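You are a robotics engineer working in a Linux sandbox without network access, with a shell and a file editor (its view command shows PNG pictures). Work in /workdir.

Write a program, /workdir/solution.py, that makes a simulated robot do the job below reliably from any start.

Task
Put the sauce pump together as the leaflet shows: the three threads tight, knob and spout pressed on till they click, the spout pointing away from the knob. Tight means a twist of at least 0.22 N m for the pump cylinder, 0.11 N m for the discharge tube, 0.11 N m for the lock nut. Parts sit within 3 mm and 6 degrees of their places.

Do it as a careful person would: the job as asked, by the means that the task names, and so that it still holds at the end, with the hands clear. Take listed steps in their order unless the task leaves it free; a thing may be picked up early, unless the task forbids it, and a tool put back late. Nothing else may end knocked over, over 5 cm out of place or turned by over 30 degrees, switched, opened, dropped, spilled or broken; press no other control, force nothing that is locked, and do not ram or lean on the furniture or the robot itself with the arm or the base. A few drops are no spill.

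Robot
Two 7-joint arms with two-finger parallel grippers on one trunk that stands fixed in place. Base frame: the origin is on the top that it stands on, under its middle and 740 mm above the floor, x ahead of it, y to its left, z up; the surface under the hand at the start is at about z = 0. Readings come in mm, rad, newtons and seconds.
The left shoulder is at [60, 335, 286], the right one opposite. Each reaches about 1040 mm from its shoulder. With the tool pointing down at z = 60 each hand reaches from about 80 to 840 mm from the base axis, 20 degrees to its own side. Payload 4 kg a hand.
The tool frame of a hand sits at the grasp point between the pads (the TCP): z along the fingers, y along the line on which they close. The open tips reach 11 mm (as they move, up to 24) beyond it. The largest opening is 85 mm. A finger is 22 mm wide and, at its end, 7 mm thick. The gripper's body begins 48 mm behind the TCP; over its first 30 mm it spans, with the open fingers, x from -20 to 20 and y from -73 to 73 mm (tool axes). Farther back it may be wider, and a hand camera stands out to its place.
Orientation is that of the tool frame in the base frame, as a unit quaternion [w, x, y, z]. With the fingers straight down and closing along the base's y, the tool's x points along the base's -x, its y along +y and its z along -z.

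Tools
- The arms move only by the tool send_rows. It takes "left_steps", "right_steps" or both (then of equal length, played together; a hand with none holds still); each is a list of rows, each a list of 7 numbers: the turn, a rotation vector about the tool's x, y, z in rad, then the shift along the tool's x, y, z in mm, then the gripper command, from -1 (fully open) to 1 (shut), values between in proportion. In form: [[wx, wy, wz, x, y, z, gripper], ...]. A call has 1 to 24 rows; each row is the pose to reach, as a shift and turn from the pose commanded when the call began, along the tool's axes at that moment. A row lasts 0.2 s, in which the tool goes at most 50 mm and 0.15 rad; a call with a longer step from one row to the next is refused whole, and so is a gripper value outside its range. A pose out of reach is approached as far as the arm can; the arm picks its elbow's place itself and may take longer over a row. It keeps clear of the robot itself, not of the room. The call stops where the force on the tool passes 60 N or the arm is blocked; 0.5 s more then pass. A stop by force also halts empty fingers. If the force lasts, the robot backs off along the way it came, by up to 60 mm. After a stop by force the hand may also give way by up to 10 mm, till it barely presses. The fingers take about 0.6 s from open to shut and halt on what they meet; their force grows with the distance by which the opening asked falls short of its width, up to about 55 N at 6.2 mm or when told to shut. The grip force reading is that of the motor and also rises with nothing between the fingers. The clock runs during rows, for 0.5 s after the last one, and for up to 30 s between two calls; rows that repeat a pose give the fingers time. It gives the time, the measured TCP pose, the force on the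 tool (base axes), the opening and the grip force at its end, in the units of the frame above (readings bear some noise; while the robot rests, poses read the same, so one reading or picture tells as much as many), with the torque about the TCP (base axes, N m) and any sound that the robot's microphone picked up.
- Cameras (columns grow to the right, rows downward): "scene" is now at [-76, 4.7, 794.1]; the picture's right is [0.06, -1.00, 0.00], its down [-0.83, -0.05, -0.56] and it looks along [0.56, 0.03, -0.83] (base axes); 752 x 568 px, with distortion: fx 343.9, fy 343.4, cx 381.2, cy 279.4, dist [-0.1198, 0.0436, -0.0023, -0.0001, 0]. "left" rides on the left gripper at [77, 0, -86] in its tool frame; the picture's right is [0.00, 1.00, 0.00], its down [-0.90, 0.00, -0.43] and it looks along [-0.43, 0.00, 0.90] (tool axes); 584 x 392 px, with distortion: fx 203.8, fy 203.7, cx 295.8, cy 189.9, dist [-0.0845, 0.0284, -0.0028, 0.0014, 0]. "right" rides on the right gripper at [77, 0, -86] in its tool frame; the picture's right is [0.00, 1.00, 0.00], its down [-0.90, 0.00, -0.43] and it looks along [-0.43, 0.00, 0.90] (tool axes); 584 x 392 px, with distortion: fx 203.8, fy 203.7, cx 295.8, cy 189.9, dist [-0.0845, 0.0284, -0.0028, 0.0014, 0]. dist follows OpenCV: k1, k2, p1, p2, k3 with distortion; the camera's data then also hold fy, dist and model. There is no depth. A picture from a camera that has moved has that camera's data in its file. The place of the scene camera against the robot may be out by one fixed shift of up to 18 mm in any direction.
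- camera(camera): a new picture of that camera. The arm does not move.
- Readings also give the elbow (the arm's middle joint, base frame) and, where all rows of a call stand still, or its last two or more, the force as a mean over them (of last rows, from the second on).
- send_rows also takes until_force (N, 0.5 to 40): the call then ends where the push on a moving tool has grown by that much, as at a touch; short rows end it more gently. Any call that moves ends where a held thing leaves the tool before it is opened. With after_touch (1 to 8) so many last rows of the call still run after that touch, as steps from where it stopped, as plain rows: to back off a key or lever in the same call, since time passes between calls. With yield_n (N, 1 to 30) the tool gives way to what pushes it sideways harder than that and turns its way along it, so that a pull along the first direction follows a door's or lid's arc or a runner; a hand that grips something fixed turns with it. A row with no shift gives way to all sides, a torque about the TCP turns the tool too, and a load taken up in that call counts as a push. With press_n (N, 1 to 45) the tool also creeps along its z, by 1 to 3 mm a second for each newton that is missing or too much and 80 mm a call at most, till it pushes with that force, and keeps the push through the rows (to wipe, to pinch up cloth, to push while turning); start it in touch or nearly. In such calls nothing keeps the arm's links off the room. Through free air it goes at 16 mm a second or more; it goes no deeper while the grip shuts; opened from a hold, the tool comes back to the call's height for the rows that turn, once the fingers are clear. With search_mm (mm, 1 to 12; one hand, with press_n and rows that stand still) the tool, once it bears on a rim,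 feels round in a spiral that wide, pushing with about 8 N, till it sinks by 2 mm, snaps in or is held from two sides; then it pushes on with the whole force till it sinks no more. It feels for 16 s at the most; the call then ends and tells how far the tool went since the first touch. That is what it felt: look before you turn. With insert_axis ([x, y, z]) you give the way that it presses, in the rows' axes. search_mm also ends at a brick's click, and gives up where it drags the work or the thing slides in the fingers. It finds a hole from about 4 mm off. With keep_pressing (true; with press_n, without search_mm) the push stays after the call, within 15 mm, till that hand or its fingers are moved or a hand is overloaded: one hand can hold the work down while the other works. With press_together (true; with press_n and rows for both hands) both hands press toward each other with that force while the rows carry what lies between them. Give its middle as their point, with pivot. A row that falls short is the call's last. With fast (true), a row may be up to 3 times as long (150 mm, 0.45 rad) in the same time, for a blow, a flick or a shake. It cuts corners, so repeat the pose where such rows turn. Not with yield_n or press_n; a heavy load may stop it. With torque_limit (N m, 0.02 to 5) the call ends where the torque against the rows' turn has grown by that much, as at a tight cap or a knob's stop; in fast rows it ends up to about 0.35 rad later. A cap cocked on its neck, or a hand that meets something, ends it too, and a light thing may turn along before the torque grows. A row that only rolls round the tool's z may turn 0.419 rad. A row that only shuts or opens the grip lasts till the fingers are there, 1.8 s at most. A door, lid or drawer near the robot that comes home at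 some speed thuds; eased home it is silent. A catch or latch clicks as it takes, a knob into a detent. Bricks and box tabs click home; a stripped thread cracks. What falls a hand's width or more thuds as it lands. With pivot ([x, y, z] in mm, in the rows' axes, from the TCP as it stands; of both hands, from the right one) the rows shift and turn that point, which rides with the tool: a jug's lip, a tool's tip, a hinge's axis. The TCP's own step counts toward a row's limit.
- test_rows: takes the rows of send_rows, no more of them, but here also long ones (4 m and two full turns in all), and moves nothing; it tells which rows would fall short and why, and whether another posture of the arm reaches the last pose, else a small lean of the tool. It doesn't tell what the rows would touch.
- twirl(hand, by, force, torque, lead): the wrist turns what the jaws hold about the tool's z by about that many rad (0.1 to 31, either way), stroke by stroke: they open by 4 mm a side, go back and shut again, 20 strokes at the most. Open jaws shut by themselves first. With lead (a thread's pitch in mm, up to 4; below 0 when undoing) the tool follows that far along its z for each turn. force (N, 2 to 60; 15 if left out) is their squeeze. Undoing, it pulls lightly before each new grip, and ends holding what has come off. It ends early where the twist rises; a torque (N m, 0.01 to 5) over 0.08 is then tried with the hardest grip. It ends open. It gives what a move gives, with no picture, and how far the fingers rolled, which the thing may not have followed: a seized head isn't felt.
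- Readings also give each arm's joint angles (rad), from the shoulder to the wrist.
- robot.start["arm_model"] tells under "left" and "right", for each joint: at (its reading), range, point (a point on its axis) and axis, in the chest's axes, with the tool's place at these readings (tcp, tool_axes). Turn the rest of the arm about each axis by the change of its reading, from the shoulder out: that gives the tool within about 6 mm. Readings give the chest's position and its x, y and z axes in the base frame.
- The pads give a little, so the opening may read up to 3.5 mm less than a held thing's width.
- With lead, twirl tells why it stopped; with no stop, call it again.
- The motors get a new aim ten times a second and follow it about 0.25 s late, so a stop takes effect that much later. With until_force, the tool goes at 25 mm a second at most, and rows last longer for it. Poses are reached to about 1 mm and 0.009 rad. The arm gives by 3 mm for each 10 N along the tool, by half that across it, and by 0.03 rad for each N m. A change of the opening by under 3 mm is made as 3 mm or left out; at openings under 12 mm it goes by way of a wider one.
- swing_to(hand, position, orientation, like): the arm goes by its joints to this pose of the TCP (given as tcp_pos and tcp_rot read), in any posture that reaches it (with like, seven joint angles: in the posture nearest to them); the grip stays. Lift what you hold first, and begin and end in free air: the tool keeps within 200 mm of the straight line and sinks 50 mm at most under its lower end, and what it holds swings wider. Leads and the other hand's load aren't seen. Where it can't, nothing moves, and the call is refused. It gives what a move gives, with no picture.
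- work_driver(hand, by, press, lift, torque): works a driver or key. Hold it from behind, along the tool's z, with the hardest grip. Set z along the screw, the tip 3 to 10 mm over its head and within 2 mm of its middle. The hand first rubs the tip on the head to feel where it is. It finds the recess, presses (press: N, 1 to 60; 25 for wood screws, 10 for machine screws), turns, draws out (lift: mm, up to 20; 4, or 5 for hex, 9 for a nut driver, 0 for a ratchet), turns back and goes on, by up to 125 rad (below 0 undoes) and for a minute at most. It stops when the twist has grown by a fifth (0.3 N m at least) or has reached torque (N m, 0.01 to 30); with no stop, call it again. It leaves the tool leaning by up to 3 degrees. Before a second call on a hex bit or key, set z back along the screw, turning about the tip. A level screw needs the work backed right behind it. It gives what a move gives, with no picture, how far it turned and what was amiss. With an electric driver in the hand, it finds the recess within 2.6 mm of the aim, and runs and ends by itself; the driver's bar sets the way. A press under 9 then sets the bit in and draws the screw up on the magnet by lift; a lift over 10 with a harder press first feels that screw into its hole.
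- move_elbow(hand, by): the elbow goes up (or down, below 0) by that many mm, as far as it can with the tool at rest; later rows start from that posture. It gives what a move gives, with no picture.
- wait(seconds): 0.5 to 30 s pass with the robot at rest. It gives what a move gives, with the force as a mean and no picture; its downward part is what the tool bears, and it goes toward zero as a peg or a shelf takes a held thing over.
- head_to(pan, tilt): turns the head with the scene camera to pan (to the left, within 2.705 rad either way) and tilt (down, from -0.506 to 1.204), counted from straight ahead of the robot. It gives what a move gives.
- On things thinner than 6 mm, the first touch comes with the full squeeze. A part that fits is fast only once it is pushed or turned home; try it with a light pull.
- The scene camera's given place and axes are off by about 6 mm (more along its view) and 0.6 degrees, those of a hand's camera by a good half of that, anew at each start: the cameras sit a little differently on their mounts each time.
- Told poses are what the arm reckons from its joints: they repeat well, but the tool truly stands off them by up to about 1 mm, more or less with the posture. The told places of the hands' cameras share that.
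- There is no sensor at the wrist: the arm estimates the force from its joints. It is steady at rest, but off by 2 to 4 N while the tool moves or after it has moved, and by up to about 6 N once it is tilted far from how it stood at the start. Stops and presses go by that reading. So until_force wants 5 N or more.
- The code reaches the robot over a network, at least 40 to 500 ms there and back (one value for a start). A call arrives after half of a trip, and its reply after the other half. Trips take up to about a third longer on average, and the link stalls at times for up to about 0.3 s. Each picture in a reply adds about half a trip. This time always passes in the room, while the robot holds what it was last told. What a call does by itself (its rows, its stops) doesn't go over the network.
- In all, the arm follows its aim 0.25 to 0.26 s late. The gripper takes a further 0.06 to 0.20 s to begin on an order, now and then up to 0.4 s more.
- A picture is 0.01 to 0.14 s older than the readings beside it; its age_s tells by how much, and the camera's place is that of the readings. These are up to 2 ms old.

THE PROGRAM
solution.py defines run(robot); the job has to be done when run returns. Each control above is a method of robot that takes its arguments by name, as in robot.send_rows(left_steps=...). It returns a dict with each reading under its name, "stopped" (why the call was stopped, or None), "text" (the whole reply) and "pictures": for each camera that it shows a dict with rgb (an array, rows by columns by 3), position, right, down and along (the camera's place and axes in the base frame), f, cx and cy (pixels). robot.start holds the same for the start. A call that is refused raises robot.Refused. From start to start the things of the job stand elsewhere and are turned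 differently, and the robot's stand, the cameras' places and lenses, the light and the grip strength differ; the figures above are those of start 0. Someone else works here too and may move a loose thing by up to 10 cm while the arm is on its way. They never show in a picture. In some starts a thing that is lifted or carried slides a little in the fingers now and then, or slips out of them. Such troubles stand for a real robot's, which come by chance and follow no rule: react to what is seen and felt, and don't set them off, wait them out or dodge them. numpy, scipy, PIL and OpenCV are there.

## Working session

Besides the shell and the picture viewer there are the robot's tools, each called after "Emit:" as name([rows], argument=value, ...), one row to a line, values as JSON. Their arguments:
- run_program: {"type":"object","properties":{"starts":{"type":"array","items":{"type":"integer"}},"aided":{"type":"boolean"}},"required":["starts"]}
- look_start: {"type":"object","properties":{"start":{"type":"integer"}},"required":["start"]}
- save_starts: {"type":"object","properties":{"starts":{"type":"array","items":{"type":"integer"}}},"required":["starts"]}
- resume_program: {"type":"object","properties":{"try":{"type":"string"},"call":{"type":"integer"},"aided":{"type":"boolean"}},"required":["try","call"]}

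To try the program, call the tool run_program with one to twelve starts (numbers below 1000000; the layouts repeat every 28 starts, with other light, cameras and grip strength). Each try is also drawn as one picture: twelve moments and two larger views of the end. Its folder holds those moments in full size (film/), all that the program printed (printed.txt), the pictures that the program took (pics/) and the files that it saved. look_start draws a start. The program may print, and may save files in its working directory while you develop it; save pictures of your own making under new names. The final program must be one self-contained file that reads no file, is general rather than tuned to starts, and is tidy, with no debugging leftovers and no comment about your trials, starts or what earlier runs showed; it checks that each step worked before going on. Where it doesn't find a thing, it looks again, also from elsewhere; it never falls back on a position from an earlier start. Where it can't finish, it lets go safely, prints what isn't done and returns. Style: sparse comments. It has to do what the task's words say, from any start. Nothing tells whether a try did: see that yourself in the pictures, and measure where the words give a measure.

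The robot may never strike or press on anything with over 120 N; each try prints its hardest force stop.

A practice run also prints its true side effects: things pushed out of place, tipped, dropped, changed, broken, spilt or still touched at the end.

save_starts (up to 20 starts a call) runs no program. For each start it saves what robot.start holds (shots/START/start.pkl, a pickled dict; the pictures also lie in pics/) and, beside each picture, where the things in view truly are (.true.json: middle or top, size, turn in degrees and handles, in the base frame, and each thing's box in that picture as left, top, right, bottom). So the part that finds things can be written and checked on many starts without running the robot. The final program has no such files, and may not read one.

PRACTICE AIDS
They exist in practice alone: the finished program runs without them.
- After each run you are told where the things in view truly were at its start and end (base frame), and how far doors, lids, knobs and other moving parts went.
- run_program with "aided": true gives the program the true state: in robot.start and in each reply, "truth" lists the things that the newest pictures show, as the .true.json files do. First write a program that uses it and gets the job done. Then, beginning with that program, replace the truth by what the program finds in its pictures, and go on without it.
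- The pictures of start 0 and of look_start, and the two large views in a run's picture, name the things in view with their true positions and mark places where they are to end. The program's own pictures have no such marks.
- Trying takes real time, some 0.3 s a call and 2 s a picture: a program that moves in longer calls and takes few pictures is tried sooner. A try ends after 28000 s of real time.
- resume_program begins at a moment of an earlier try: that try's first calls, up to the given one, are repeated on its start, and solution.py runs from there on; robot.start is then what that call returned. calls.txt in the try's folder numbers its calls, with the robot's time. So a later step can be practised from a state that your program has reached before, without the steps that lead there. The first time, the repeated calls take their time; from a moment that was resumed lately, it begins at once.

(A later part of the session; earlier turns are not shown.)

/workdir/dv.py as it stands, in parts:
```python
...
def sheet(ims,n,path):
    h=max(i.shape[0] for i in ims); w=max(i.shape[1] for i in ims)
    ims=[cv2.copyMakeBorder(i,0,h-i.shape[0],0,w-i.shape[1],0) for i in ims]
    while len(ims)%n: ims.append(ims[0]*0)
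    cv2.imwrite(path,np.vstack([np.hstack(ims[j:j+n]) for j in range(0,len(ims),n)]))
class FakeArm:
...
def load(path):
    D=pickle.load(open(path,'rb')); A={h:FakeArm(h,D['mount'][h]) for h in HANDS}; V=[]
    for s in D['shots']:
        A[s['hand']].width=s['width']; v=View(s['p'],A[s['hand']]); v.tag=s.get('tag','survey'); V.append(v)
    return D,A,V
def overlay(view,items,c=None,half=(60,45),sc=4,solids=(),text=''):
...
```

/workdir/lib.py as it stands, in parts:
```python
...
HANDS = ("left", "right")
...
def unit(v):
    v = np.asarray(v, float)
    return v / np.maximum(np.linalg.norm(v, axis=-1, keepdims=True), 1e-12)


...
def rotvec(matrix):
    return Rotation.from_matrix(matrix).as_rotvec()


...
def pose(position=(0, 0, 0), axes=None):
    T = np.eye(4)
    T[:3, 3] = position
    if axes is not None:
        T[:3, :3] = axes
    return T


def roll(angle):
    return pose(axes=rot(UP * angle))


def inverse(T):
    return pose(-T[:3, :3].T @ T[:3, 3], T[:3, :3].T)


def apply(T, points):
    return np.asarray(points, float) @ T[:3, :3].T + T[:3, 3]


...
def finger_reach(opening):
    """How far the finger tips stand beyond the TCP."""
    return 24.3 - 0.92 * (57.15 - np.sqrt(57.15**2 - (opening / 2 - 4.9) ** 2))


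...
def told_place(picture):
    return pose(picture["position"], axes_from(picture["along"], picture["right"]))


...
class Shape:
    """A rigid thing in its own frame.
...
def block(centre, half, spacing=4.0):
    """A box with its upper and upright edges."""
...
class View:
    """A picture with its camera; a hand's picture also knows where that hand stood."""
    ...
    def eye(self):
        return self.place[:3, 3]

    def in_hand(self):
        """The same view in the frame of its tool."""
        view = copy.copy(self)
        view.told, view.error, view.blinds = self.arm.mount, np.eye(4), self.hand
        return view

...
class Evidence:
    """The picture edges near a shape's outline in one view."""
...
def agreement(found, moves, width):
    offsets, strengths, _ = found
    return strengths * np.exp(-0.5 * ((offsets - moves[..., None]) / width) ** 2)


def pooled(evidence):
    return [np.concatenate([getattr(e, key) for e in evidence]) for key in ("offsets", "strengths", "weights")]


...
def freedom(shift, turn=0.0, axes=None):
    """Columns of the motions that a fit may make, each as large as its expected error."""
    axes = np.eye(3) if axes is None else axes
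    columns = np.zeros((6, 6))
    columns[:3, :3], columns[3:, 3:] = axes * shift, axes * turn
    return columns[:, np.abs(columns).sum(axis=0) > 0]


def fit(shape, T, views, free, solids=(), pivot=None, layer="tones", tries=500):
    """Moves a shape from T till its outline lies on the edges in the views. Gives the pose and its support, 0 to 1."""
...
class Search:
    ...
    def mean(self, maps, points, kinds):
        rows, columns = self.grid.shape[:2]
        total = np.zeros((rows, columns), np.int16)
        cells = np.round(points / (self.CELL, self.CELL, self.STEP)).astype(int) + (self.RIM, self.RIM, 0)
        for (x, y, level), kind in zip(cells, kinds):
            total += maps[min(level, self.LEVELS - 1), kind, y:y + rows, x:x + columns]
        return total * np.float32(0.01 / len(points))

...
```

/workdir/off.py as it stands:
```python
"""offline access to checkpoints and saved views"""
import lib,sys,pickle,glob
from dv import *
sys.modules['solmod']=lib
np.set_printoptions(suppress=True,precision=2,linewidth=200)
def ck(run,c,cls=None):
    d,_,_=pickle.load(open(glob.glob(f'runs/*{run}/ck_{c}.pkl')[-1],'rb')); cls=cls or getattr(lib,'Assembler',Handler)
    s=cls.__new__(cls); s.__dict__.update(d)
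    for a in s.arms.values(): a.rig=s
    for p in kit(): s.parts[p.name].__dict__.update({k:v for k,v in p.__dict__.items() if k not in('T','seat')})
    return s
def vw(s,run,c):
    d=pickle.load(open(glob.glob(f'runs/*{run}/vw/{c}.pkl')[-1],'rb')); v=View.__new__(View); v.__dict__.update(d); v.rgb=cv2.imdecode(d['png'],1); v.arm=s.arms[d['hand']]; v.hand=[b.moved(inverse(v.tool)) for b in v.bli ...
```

View /workdir/v/a.png

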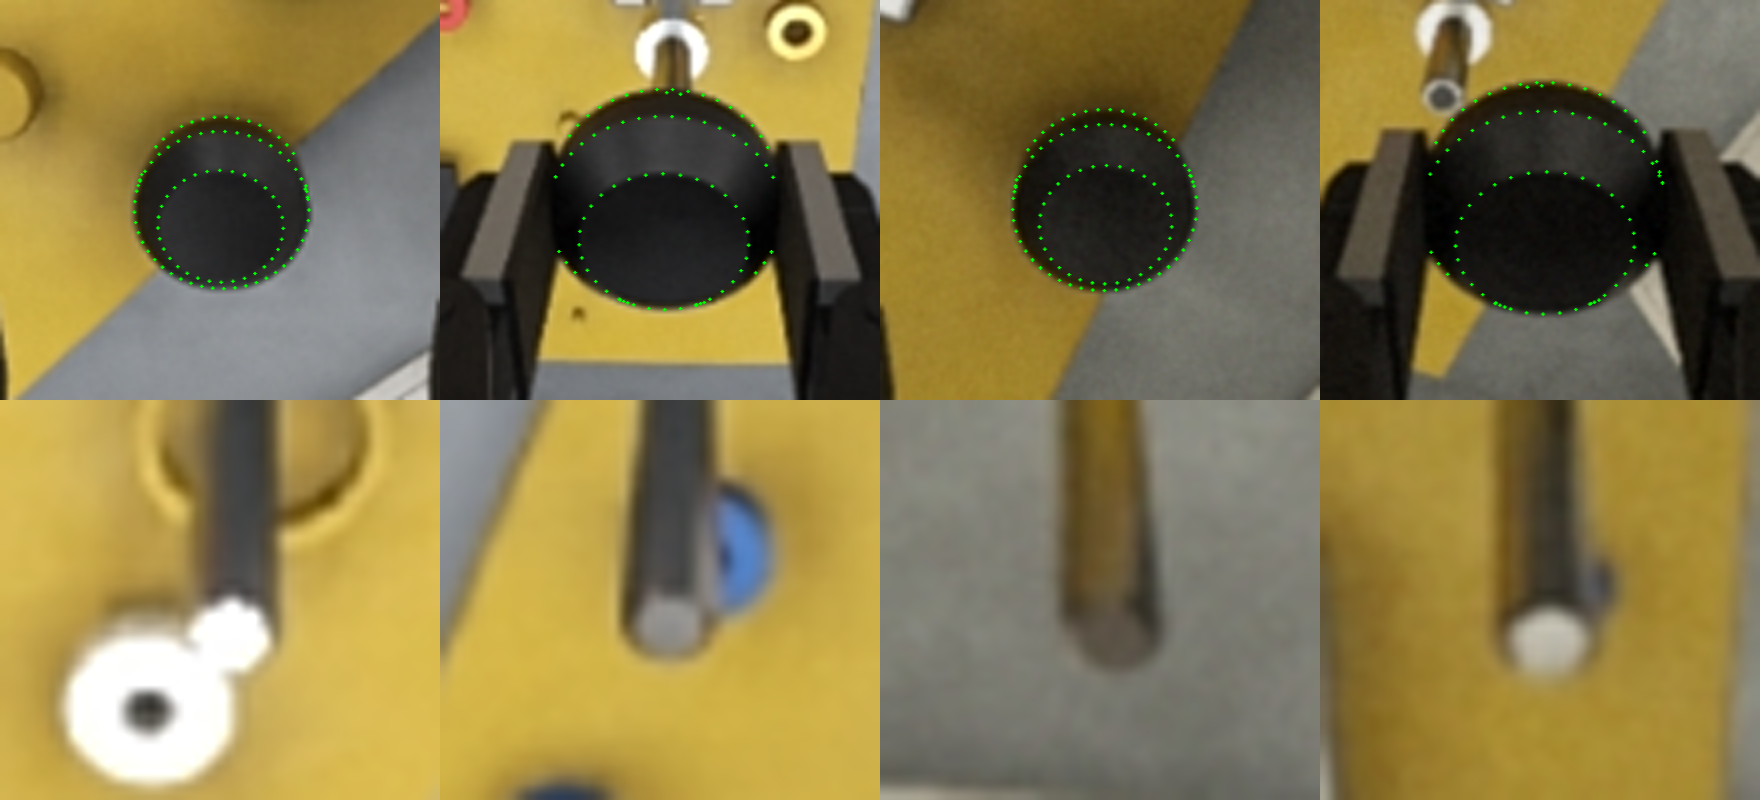

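```bash
cd /workdir && cat > t9.py <<'E'
from off import *
import os
def fingers(w,x=11,t=7,dz=0,L=37):
    tip=finger_reach(w)+dz
    return sum((block((0,s*(w/2+t/2),tip-L/2),(x,t/2,L/2),2.0) for s in (-1,1)),Shape())
ims=[]
for run in ('046_start7','046_start3','046_start2'):
    c=min(int(f.split('_')[-1][:-4]) for f in glob.glob(f'runs/{run}/ck_*.pkl')); s=ck(run,c)
    cs=sorted(int(os.path.basename(f)[:-4]) for f in glob.glob(f'runs/{run}/vw/*')); cs=[k for k in cs if k<=c]
    v=vw(s,run,cs[-1]); h=v.in_hand(); h.blinds=[]
    print(run,v.arm.name,v.arm.correction[:3,3],np.degrees(rotvec(v.arm.correction[:3,:3])),v.arm.mount[:3,3])
    ims+=[overlay(h,[(fingers(85.),np.eye(4))],(0,sg*46,-8),(50,50),6) for sg in(-1,1)]
sheet([ims[i] for i in(0,2,4,1,3,5)],3,'v/a.png')
E
python3 t9.py
```

```text
046_start7 left [0.17 3.84 9.76] [-0.47  0.27  0.23] [ 77.7    0.46 -86.6 ]
046_start3 left [-1.87  1.28 -0.27] [ 0.04  0.07 -0.31] [ 76.6   -1.08 -86.7 ]
046_start2 left [-1.35  0.25 -1.55] [ 0.07 -0.07 -0.25] [ 76.4   -0.95 -86.4 ]
```

View /workdir/v/a.png

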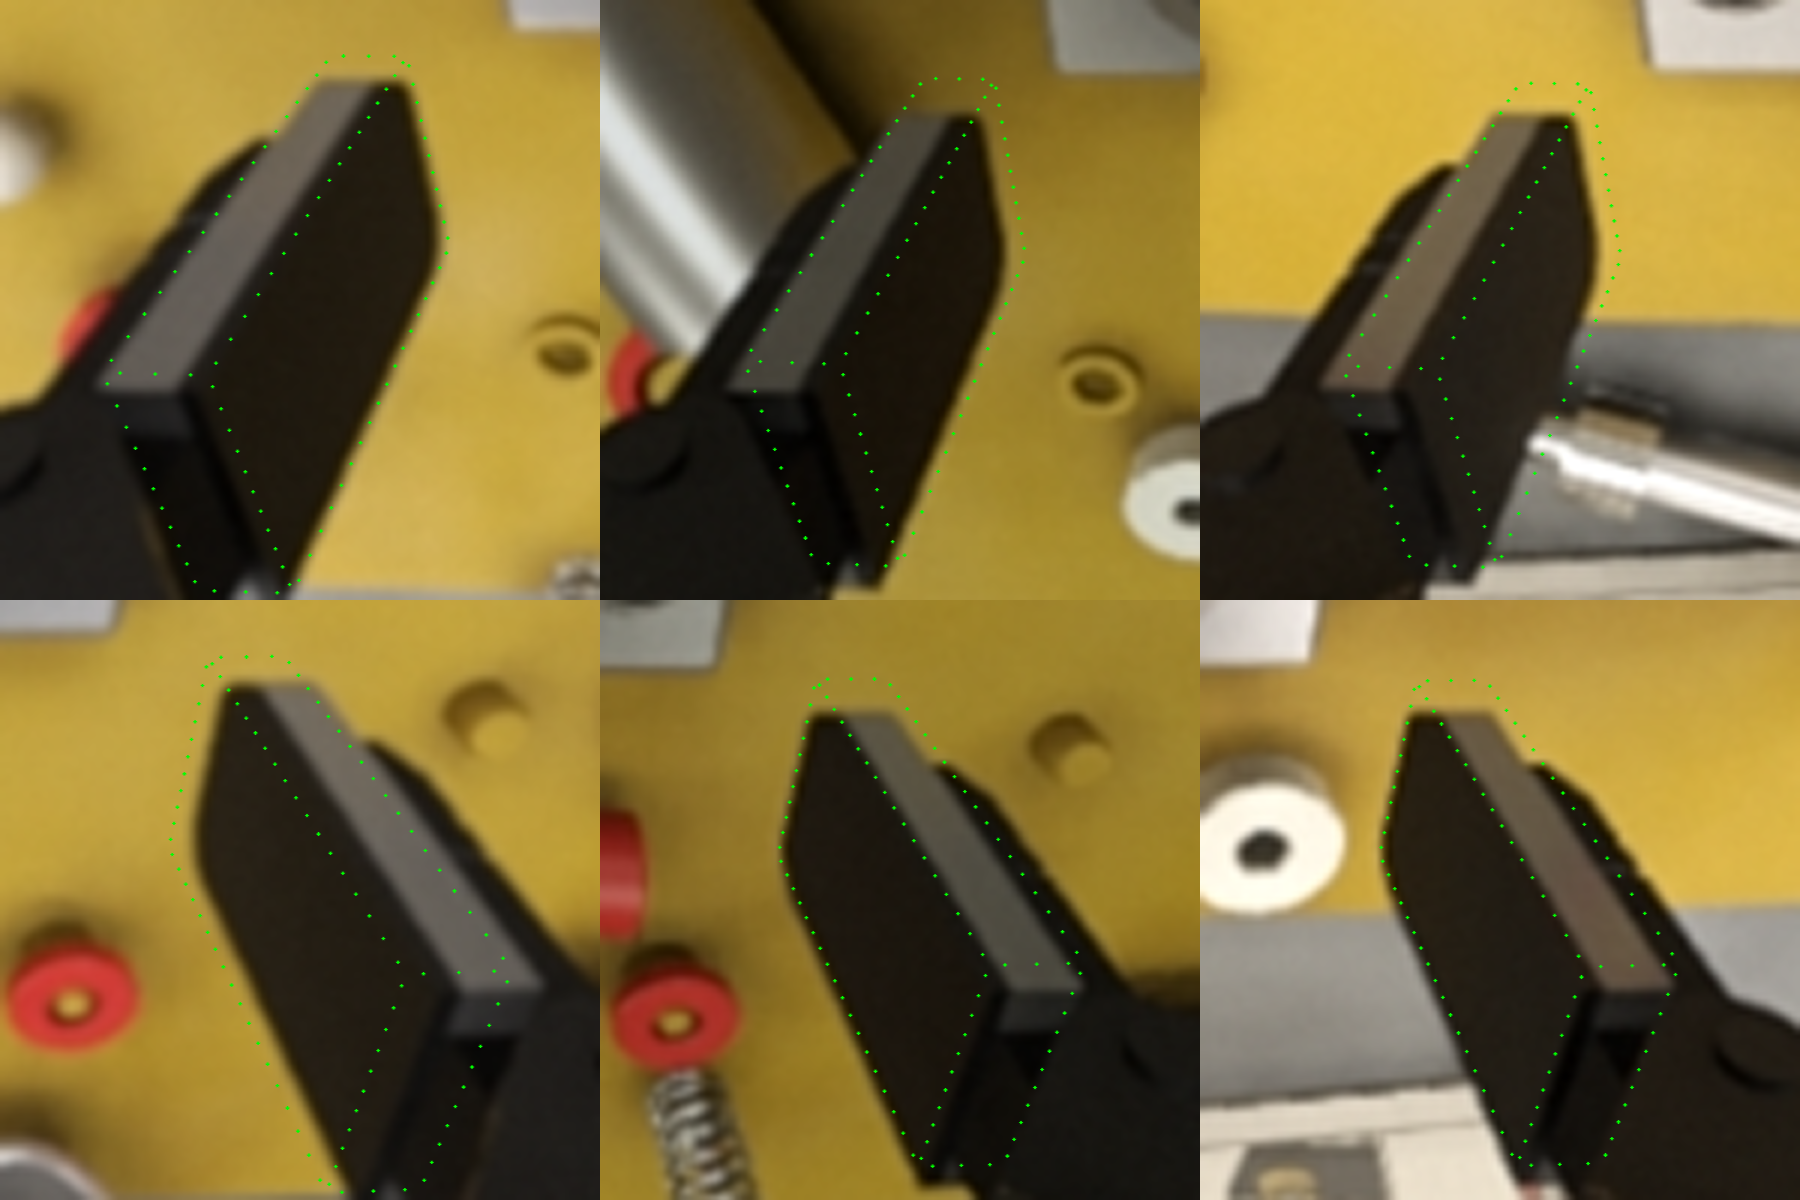

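```bash
cd /workdir && cat > t10.py <<'E'
from off import *
import os
def line(a,b,n):
    a,b=np.array(a,float),np.array(b,float); t=unit(b-a)
    return [[*(a+(b-a)*(k+.5)/n),*t,1,0,0,1,0,0,1,2.] for k in range(n)]
def fingers(x):
    X,Xf,Yi,Yp,Yo,Zt,Zr=x; C=[]
    for s in(-1,1):
        C+=line((-Xf,s*Yi,Zt-1),(-Xf,s*Yi,Zr+8),12)+line((-Xf+1,s*Yi,Zt),(X-1,s*Yi,Zt),10)+line((X,s*(Yi+.5),Zt),(X,s*(Yo-.5),Zt),6)
        C+=line((X,s*Yo,Zt-1),(X,s*Yo,Zr+1),12)+line((X,s*Yp,Zt-1),(X,s*Yp,Zr+1),12)+line((X,s*(Yp+.5),Zr),(X,s*(Yo-.5),Zr),6)
    return Shape(C)
V=[]
for f in sorted(glob.glob('shots/*/start.pkl')):
    d=pickle.load(open(f,'rb'))
    for h in HANDS:
        p=d['pictures'][h]; T=pose(d[h+'_tcp_pos'],Rotation.from_quat(np.roll(d[h+'_tcp_rot'],-1)).as_matrix())
        a=FakeArm(h,inverse(T)@told_place(p)); a.part=None; a.width=85.2; v=View(p,a).in_hand(); v.blinds=[]; V.append(v)
M=np.array([v.told[:3,3] for v in V]); print('mount',M.mean(0),M.std(0))
x=np.array([11,11,42.6,44.2,49.6,9,-27.5]); P=[np.eye(4) for v in V]
for it in range(6):
    sh=fingers(x); R=[fit(sh,P[k] if it>1 else np.eye(4),[v],freedom(3.5 if it<2 else 1,0.002),pivot=None) for k,v in enumerate(V)]
    P=[r[0] for r in R]; sup=np.array([r[1] for r in R]); A=[];B=[]
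    for v,T in zip(V,P):
        e=Evidence(sh,T,v,.5); o,st,w=pooled([e]); m=agreement((o,st,w),np.zeros(len(o)),1.0); tg=(m*o).sum(1)/(m.sum(1)+1e-9); ww=m.max(1)
        if len(e.points)!=len(sh.creases): continue
        D=np.stack([((fingers(x+d).creases[:,:3]-sh.creases[:,:3])*e.pull).sum(1) for d in np.eye(7)],1)
        J=e.pull; H=np.eye(len(J))-J@np.linalg.pinv(J*ww[:,None])*ww[None]
        A.append(ww[:,None]*(H@D)); B.append(ww*(H@tg))
    A=np.vstack(A);B=np.concatenate(B)
    # gauge: symmetric in x, inner faces at 42.6, tip at 11.3
    G=np.array([[1,-1,0,0,0,0,0],[0,0,1,0,0,0,0],[0,0,0,0,0,1,0]])*1e3; g=np.array([0,42.6,x[5]])*1e3-G@x
    x=x+np.linalg.lstsq(np.vstack([A,G]),np.r_[B,g],rcond=None)[0]
    t=np.array([apply(T,(0,0,-8))-(0,0,-8) for T in P]); print(x,'sup %.2f min %.2f'%(sup.mean(),sup.min()),'mean shift',t.mean(0),'sd',t.std(0))
sheet([overlay(V[k],[(fingers(x),P[k])],apply(P[k],(0,sg*46,-8)),(45,45),5) for sg in(-1,1) for k in (0,7,22,41)],4,'v/a.png')
E
python3 t10.py
```

```text
mount [ 76.76  -0.01 -86.25] [0.57 0.57 0.37]
[ 10.56  10.56  42.6   44.3   49.63   9.   -27.48] sup 0.60 min 0.41 mean shift [-0.08 -0.2   0.23] sd [2.6  2.26 2.87]
[ 10.33  10.33  42.6   44.52  49.86   9.   -27.26] sup 0.66 min 0.38 mean shift [ 0.22 -0.17  0.34] sd [2.65 2.23 2.82]
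[ 10.11  10.11  42.6   44.82  50.18   9.   -26.86] sup 0.68 min 0.37 mean shift [ 0.12 -0.17  0.46] sd [2.66 2.23 3.06]
[  9.78   9.78  42.6   45.26  50.67   9.   -26.29] sup 0.70 min 0.39 mean shift [-0.11 -0.17  0.39] sd [2.68 2.24 3.11]
[  9.66   9.66  42.6   45.42  50.85   9.   -26.1 ] sup 0.75 min 0.40 mean shift [-0.43 -0.17  0.4 ] sd [2.69 2.25 3.13]
[  9.64   9.64  42.6   45.45  50.89   9.   -26.07] sup 0.76 min 0.40 mean shift [-0.52 -0.17  0.45] sd [2.7  2.26 3.14]
```

View /workdir/v/a.png

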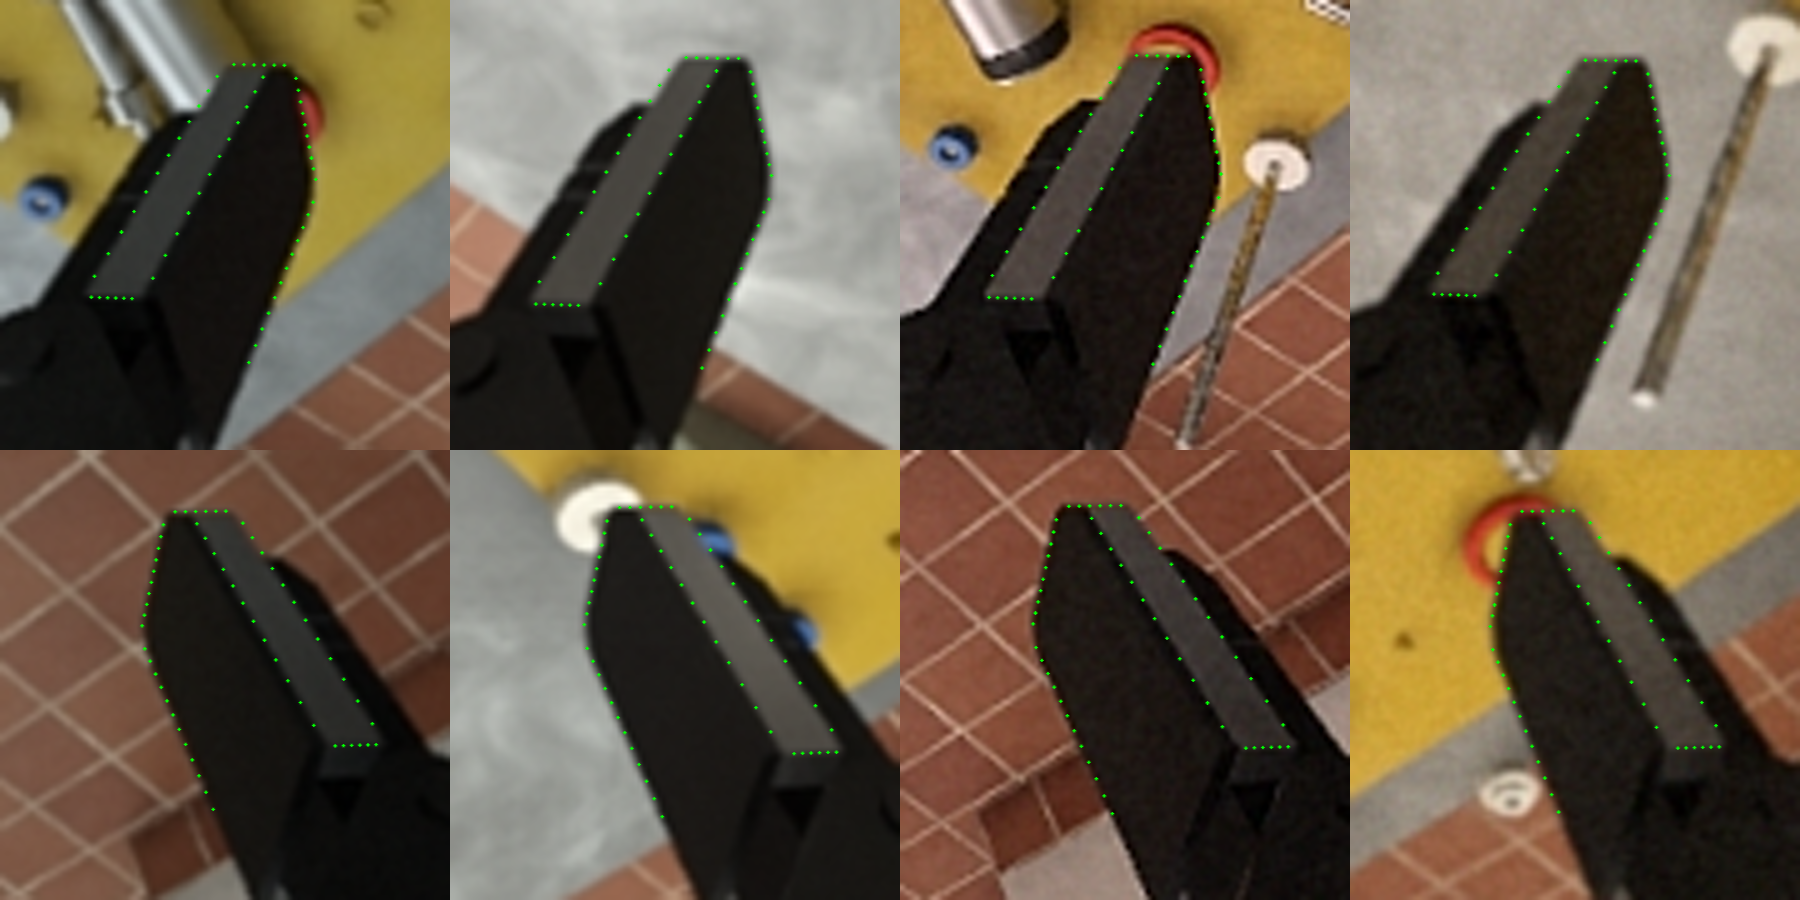

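```bash
cd /workdir && cat > t11.py <<'E'
from off import *
import os,re
exec(open('t10.py').read().split('V=[]')[0].split('import os')[1])
sh=fingers([9.64,9.64,42.6,45.45,50.9,9,-26.07]); seen=set(); R=[]
for run in sorted(glob.glob('runs/*'))[::-1]:
    run=run[5:]; st=run.split('start')[-1]
    cks=glob.glob(f'runs/{run}/ck_*.pkl'); vs=glob.glob(f'runs/{run}/vw/*')
    if not cks or not vs or st in seen: continue
    c=min(int(f.split('_')[-1][:-4]) for f in cks); cs=[k for k in sorted(int(os.path.basename(f)[:-4]) for f in vs) if k<=c]
    if len(cs)<12 or c>90: continue
    seen.add(st); s=ck(run,c)
    for h in HANDS:
        V=[v for v in (vw(s,run,k) for k in cs) if v.arm.name==h]; H=[v.in_hand() for v in V]
        for v in H: v.blinds=[]
        T,sup=fit(sh,np.eye(4),H[-3:],freedom(1.5)); R.append(T[:3,3]); print(run,h,T[:3,3],round(sup,2),'corr',s.arms[h].correction[:3,3])
print(np.mean(R,0),np.std(R,0))
E
python3 t11.py; cat src/h_search.py
```

```text
046_start7 left [ 0.41  0.72 -0.31] 0.74 corr [0.17 3.84 9.76]
046_start7 right [-0.32 -0.05  0.73] 0.8 corr [ 3.08  2.57 -7.68]
046_start3 left [-1.06 -0.79 -0.04] 0.74 corr [-1.87  1.28 -0.27]
046_start3 right [-0.99  0.21  0.51] 0.71 corr [-3.93  3.85 -0.26]
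046_start2 left [-0.76 -1.1   0.02] 0.79 corr [-1.35  0.25 -1.55]
046_start2 right [-0.92  0.12 -0.44] 0.78 corr [ 0.29 -0.96  3.23]
046_start11 left [0.7  0.03 0.13] 0.7 corr [-2.84  2.59 -1.92]
046_start11 right [-0.5  -0.36  0.28] 0.78 corr [-1.3  -2.02  1.25]
044_start5 left [-0.35  1.06 -0.02] 0.79 corr [ 2.48 -0.21  3.53]
044_start5 right [-0.33  0.04  0.38] 0.81 corr [-3.5   2.01  0.34]
044_start0 left [-0.64 -0.57  0.37] 0.78 corr [-1.2  -0.7  -2.21]
044_start0 right [-0.41  0.35  0.03] 0.68 corr [0.65 1.6  4.52]
040_start8 left [-1.7   0.68 -0.33] 0.8 corr [-0.88 -2.38  0.59]
040_start8 right [-0.28  0.79 -0.34] 0.77 corr [ 3.75 -8.03  1.49]
040_start10 left [-0.81  0.78  0.01] 0.8 corr [ 0.68  2.31 -4.48]
040_start10 right [-0.1   0.11 -0.6 ] 0.75 corr [ 1.74 -0.71 -2.67]
040_start1 left [0.17 1.04 0.58] 0.79 corr [1.49 0.13 5.98]
040_start1 right [ 0.13  0.31 -0.42] 0.8 corr [ 2.12  4.54 -0.46]
[-0.43  0.19  0.03] [0.56 0.6  0.38]
def open_pixels(view, solids):
    """1 where the picture shows the table or what lies on it, 0 where one of the solids is in the way."""
    rows, columns = view.rgb.shape[:2]
    uv = np.stack(np.meshgrid(np.arange(1, columns, 3.0), np.arange(1, rows, 3.0)), 2)
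    rays = cv2.undistortPoints(((uv - view.centre) / view.focal).reshape(-1, 1, 2), np.eye(3), view.dist)[:, 0]
    rays, eye = np.column_stack([rays, np.ones(len(rays))]) @ view.place[:3, :3].T, view.eye
    ground = eye + rays * (eye[2] / np.maximum(-rays[:, 2:], 0.2))
    free = rays[:, 2] < -0.2
    for solid in solids:
        free[free] = ~solid.hides(ground[free], eye, 2.5)
    return cv2.resize(free.reshape(uv.shape[:2]).astype(np.float32), (columns, rows))


def resting(part, axes, place):
    """The part's pose with its middle over the place and its lowest point at the place's height."""
    lowest = (part.skin @ axes.T)[:, 2].min() if not isinstance(part, Ball) else (axes @ part.middle)[2] - part.size
    return pose(place - (axes @ part.middle) * (1, 1, 0) - lowest * UP, axes)


class Search:
    """Edges and colours of several views, gathered on level planes, in which outlines are tried everywhere."""

    CELL, STEP, LEVELS, BINS, RIM = 2.0, 6.0, 11, 8, 46

    def __init__(self, views, board, known, low, high):
        self.board = board
        self.grid = np.stack(np.meshgrid(*[np.arange(a, b, self.CELL) for a, b in zip(low, high)], [0.0]), -1)[:, :, 0]
        rows, columns = self.grid.shape[:2]
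        rims = [bar((*(BOARD_MIDDLE + BOARD_HALF * a), 8), (*(BOARD_MIDDLE + BOARD_HALF * b), 8), 0.5, 4).moved(board)
                for a, b in (((1, 1), (1, -1)), ((1, -1), (-1, -1)), ((-1, -1), (-1, 1)), ((-1, 1), (1, 1)))]
        layers = [(v, open_pixels(v, v.blinds + known), open_pixels(v, rims)) for v in views]
        self.edges = np.zeros((self.LEVELS, self.BINS, rows + 2 * self.RIM, columns + 2 * self.RIM), np.int8)
        self.colours = np.zeros((self.LEVELS, len(COLOURS)) + self.edges.shape[2:], np.int8)
        inner = np.s_[self.RIM:-self.RIM, self.RIM:-self.RIM]
        for level in range(self.LEVELS):
            points = apply(board, self.grid + UP * level * self.STEP).astype(np.float32)
            total = sum(self.contribution(points, *layer) for layer in layers)
            mean = total[..., 1:3] / (total[..., :1] + 0.02)
            for k in range(self.BINS):
                angle = 2 * np.pi * k / self.BINS
                along = cv2.GaussianBlur(mean[..., 0] * np.cos(angle) + mean[..., 1] * np.sin(angle), (0, 0), 0.6)
                self.edges[level, k][inner] = 100 * np.clip(along, -0.15, 0.6)
            self.colours[level][(slice(None), *inner)] = np.moveaxis(total[..., 4:] / (total[..., 3:4] + 0.02), 2, 0) / 2.55

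    def contribution(self, points, view, free, off_rims):
        coarse = points[::4, ::4]
        way = view.eye - coarse
        far = np.linalg.norm(way, axis=2)
        wide = np.stack(np.meshgrid(np.arange(points.shape[1]) / 4, np.arange(points.shape[0]) / 4), 2).astype(np.float32)
        spread = cv2.remap(np.dstack([view.project(coarse), (way[..., 2] / far) ** 4 * (250 / far) ** 2]).astype(np.float32),
                           wide, None, cv2.INTER_LINEAR, borderMode=cv2.BORDER_REPLICATE)
        uv = np.ascontiguousarray(spread[..., :2])
        weight = cv2.erode(cv2.remap(free, uv, None, cv2.INTER_LINEAR), np.ones((3, 3))) * spread[..., 2]
        tones = sample(view.tones, uv)
        gx, gy = (cv2.Sobel(tones, cv2.CV_32F, *d, scale=0.125) for d in ((1, 0), (0, 1)))
        scale = 1 / ((gx * gx + gy * gy).sum(2) + 0.035**2)
        ones, trust = np.ones_like(weight), sample(off_rims, uv)
        found = [trust, (gy * gy - gx * gx).sum(2) * scale * trust, -2 * (gx * gy).sum(2) * scale * trust]
        return np.dstack(found + [ones, cv2.remap(view.colours, uv, None, cv2.INTER_NEAREST)]) * weight[..., None]

    def mean(self, maps, points, kinds):
        rows, columns = self.grid.shape[:2]
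        total = np.zeros((rows, columns), np.int16)
        cells = np.round(points / (self.CELL, self.CELL, self.STEP)).astype(int) + (self.RIM, self.RIM, 0)
        for (x, y, level), kind in zip(cells, kinds):
            total += maps[min(level, self.LEVELS - 1), kind, y:y + rows, x:x + columns]
        return total * np.float32(0.01 / len(points))

    def proposals(self, part, count):
        """The likeliest few poses of the part for each way that it can rest."""
        outside = (np.abs(self.grid[..., :2] - BOARD_MIDDLE) - BOARD_HALF).max(axis=2)
        surfaces = [(BOARD_TOP, outside < 0.5 * part.size), (0.0, outside > -0.5 * part.size)]
        inner, found = part.core, []
        for rest in part.rests():
            base = resting(part, rest, np.zeros(3))
            shape = part.shape.moved(base)
            points, tangents, _ = shape.edges(UP * 3000)
            if (points[:, 2] < 54).sum() < 12:
                points, tangents = shape.creases[:, :3], shape.creases[:, 3:6]
            keep = thinned(np.flatnonzero(points[:, 2] < 54), 70)
            points, slopes = points[keep], np.arctan2(tangents[keep, 1], tangents[keep, 0])
            inside = apply(base, inner)
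            inside = inside[inside[:, 2] < 54]
            turns = 1 if part.round and abs(rest[2, 2]) > 0.99 else int(1.3 * part.size) + 4
            best, poses, which = np.zeros(outside.shape, np.float32), [], np.zeros(outside.shape, np.int16)
            for yaw in np.linspace(0, 2 * np.pi, turns, endpoint=False):
                bins = np.round((slopes + yaw) * self.BINS / np.pi).astype(int) % self.BINS
                for height, allowed in surfaces:
                    T = pose(UP * height, rot(UP * yaw))
                    tint = self.mean(self.colours, apply(T, inside), [COLOURS.index(part.colour)] * len(inside))
                    outline = self.mean(self.edges, apply(T, points), bins)
                    score = (0.3 * tint**2 if part.colour == "wire" else (outline + 0.03) * (0.1 + tint)) * allowed
                    which[score > best] = len(poses)
                    best = np.maximum(best, score)
                    poses.append(T @ base)
            peaks = np.argwhere((best == cv2.dilate(best, np.ones((7, 7)))) & (best > 0.02))
            peaks = sorted(map(tuple, peaks), key=lambda at: -best[at])[:count]
            found += [(best[at], self.board @ pose(self.grid[at]) @ poses[which[at]]) for at in peaks]
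        top = max((score for score, _ in found), default=0)
        return [T for score, T in found if score > 0.3 * top]


def tint(part, T, views, solids):
    """How far the pictures show the part's colour where it would be."""
    points, seen = apply(T, part.core), []
    for view in views:
        uv = view.project(points[view.sees(points, solids)]).round().astype(int)
        seen += list(view.colours[uv[:, 1], uv[:, 0], COLOURS.index(part.colour)])
    return float(np.sum(seen)) / 255 / (len(seen) + 1)


def hover(part, T, board):
    """How far the part's lowest point is over the board or the table."""
    points = apply(inverse(board) @ T, part.skin if not isinstance(part, Ball) else [part.middle])
    ground = BOARD_TOP * (np.abs(points[:, :2] - BOARD_MIDDLE) < BOARD_HALF - 2).all(axis=1)
    return (points[:, 2] - ground).min() - part.size * isinstance(part, Ball)


def settle_on(part, T, views, solids, spread, board):
    """Fits a resting part near T to the views. Gives its pose and its likeness, about 1 for the real thing."""
    points, chosen = apply(T, part.core), []
    for view in sorted(views, key=lambda v: norm(v.eye - points.mean(axis=0))):
        if len(chosen) < 4 and view.sees(points, solids, 10).mean() > 0.35:
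            chosen.append(view)
    if isinstance(part, Ball):
        turns = np.zeros((6, 0))
    elif part.round:
        flat = abs(T[2, 2]) > 0.99 and part.height > 0.8 * part.size
        turn = spread * (0.012 if flat else min(0.06, 2.0 / part.size))
        turns = freedom(0, (turn, turn, 0), T[:3, :3])
    else:
        turns = freedom(0, spread * 0.035)
    T, support = fit(part.shape, T, chosen, np.hstack([freedom((spread, spread, min(spread, 3.0))), turns]), solids, layer=part.layer)
    space = hover(part, T, board)
    if chosen and 0.8 < abs(space) and space < 4:
        sight = unit(sum(unit(view.eye - apply(T, part.middle)) for view in chosen))
        down = fit(part.shape, shifted(T, -space * sight / max(sight[2], 0.5)), chosen,
                   np.hstack([freedom((1.5, 1.5, 0.2)), 0.3 * turns]), solids, layer=part.layer, tries=200)
        T, support = down if space < -1.5 or down[1] > 0.88 * support else (T, support)
    mirrors = part.colour == "steel" and part.round and abs(T[2, 2]) > 0.98
    return T, support * (0.25 + 0.75 * max(tint(part, T, chosen, solids), 0.65 * mirrors)) / part.usual


def polish(part, found, views, solids, tries, board):
    """Tries the fit again from turned poses, for a part that leans on something."""
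    rng = np.random.default_rng(2)
    for _ in range(0 if isinstance(part, Ball) else tries):
        T = found[0]
        start = motion(np.r_[0, 0, 0, rng.normal(size=3) * min(0.4, 9 / part.size)], apply(T, part.middle)) @ T
        found = max(found, settle_on(part, start, views, solids, 3.5, board), key=lambda f: f[1])
    return found


def find_board(view):
    """The board's rough pose, from its colour; it may be the wrong way round."""
    grid = np.stack(np.meshgrid(np.arange(0, 1100, 3.0), np.arange(-600, 600, 3.0), [BOARD_TOP]), -1)[:, :, 0]
    hue, depth, light = np.moveaxis(cv2.cvtColor(sample(view.rgb, view.project(grid)), cv2.COLOR_RGB2HSV), 2, 0)
    mask = cv2.morphologyEx(np.uint8((hue > 15) & (hue < 38) & (depth > 120) & (light > 40)), cv2.MORPH_OPEN, np.ones((3, 3)))
    count, labels, stats, _ = cv2.connectedComponentsWithStats(mask)
    if count < 2:
        return None
    centre, size, angle = cv2.minAreaRect(grid[labels == 1 + np.argmax(stats[1:, 4])][:, :2].astype(np.float32))
    if np.abs(np.sort(size)[::-1] - 2 * BOARD_HALF).max() > 45:
        return None
    return pose((*centre, 0), rot(UP * np.radians((angle + 90 * (size[0] < size[1])) % 180))) @ pose((*-BOARD_MIDDLE, 0))


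def find_leaflet(view, board, views):
    """The leaflet's pose behind the board, roughly from the scene's view and then from the others."""
    poses = np.array([board @ pose((u, v, 0), rot(UP * yaw)) for u in range(-200, 201, 12) for v in range(220, 340, 8)
                      for yaw in np.arange(-0.4, 0.41, 0.04)], np.float32)
    points, tangents, _ = LEAFLET.edges(apply(inverse(board @ pose((0, 270, 0))), view.eye))
    keep = thinned(np.arange(len(points)), 70)
    tones, scores = cv2.GaussianBlur(view.tones[..., 0], (0, 0), 1.5), []
    for batch in np.array_split(poses, 20):
        uv, ahead = (view.project(p @ batch[:, :3, :3].transpose(0, 2, 1) + batch[:, None, :3, 3])
                     for p in (points[keep], points[keep] + tangents[keep]))
        across = 2.5 * unit(ahead - uv)[..., ::-1] * (1, -1)
        scores.append(np.minimum(np.abs(sample(tones, uv + across) - sample(tones, uv - across)), 0.15).mean(axis=1))
    rough = poses[np.argsort(-np.concatenate(scores))[:24:4]].astype(float)
    return max((fit(LEAFLET, T, views, freedom((18, 14, 0), (0, 0, 0.03))) for T in rough), key=lambda f: f[1])
```

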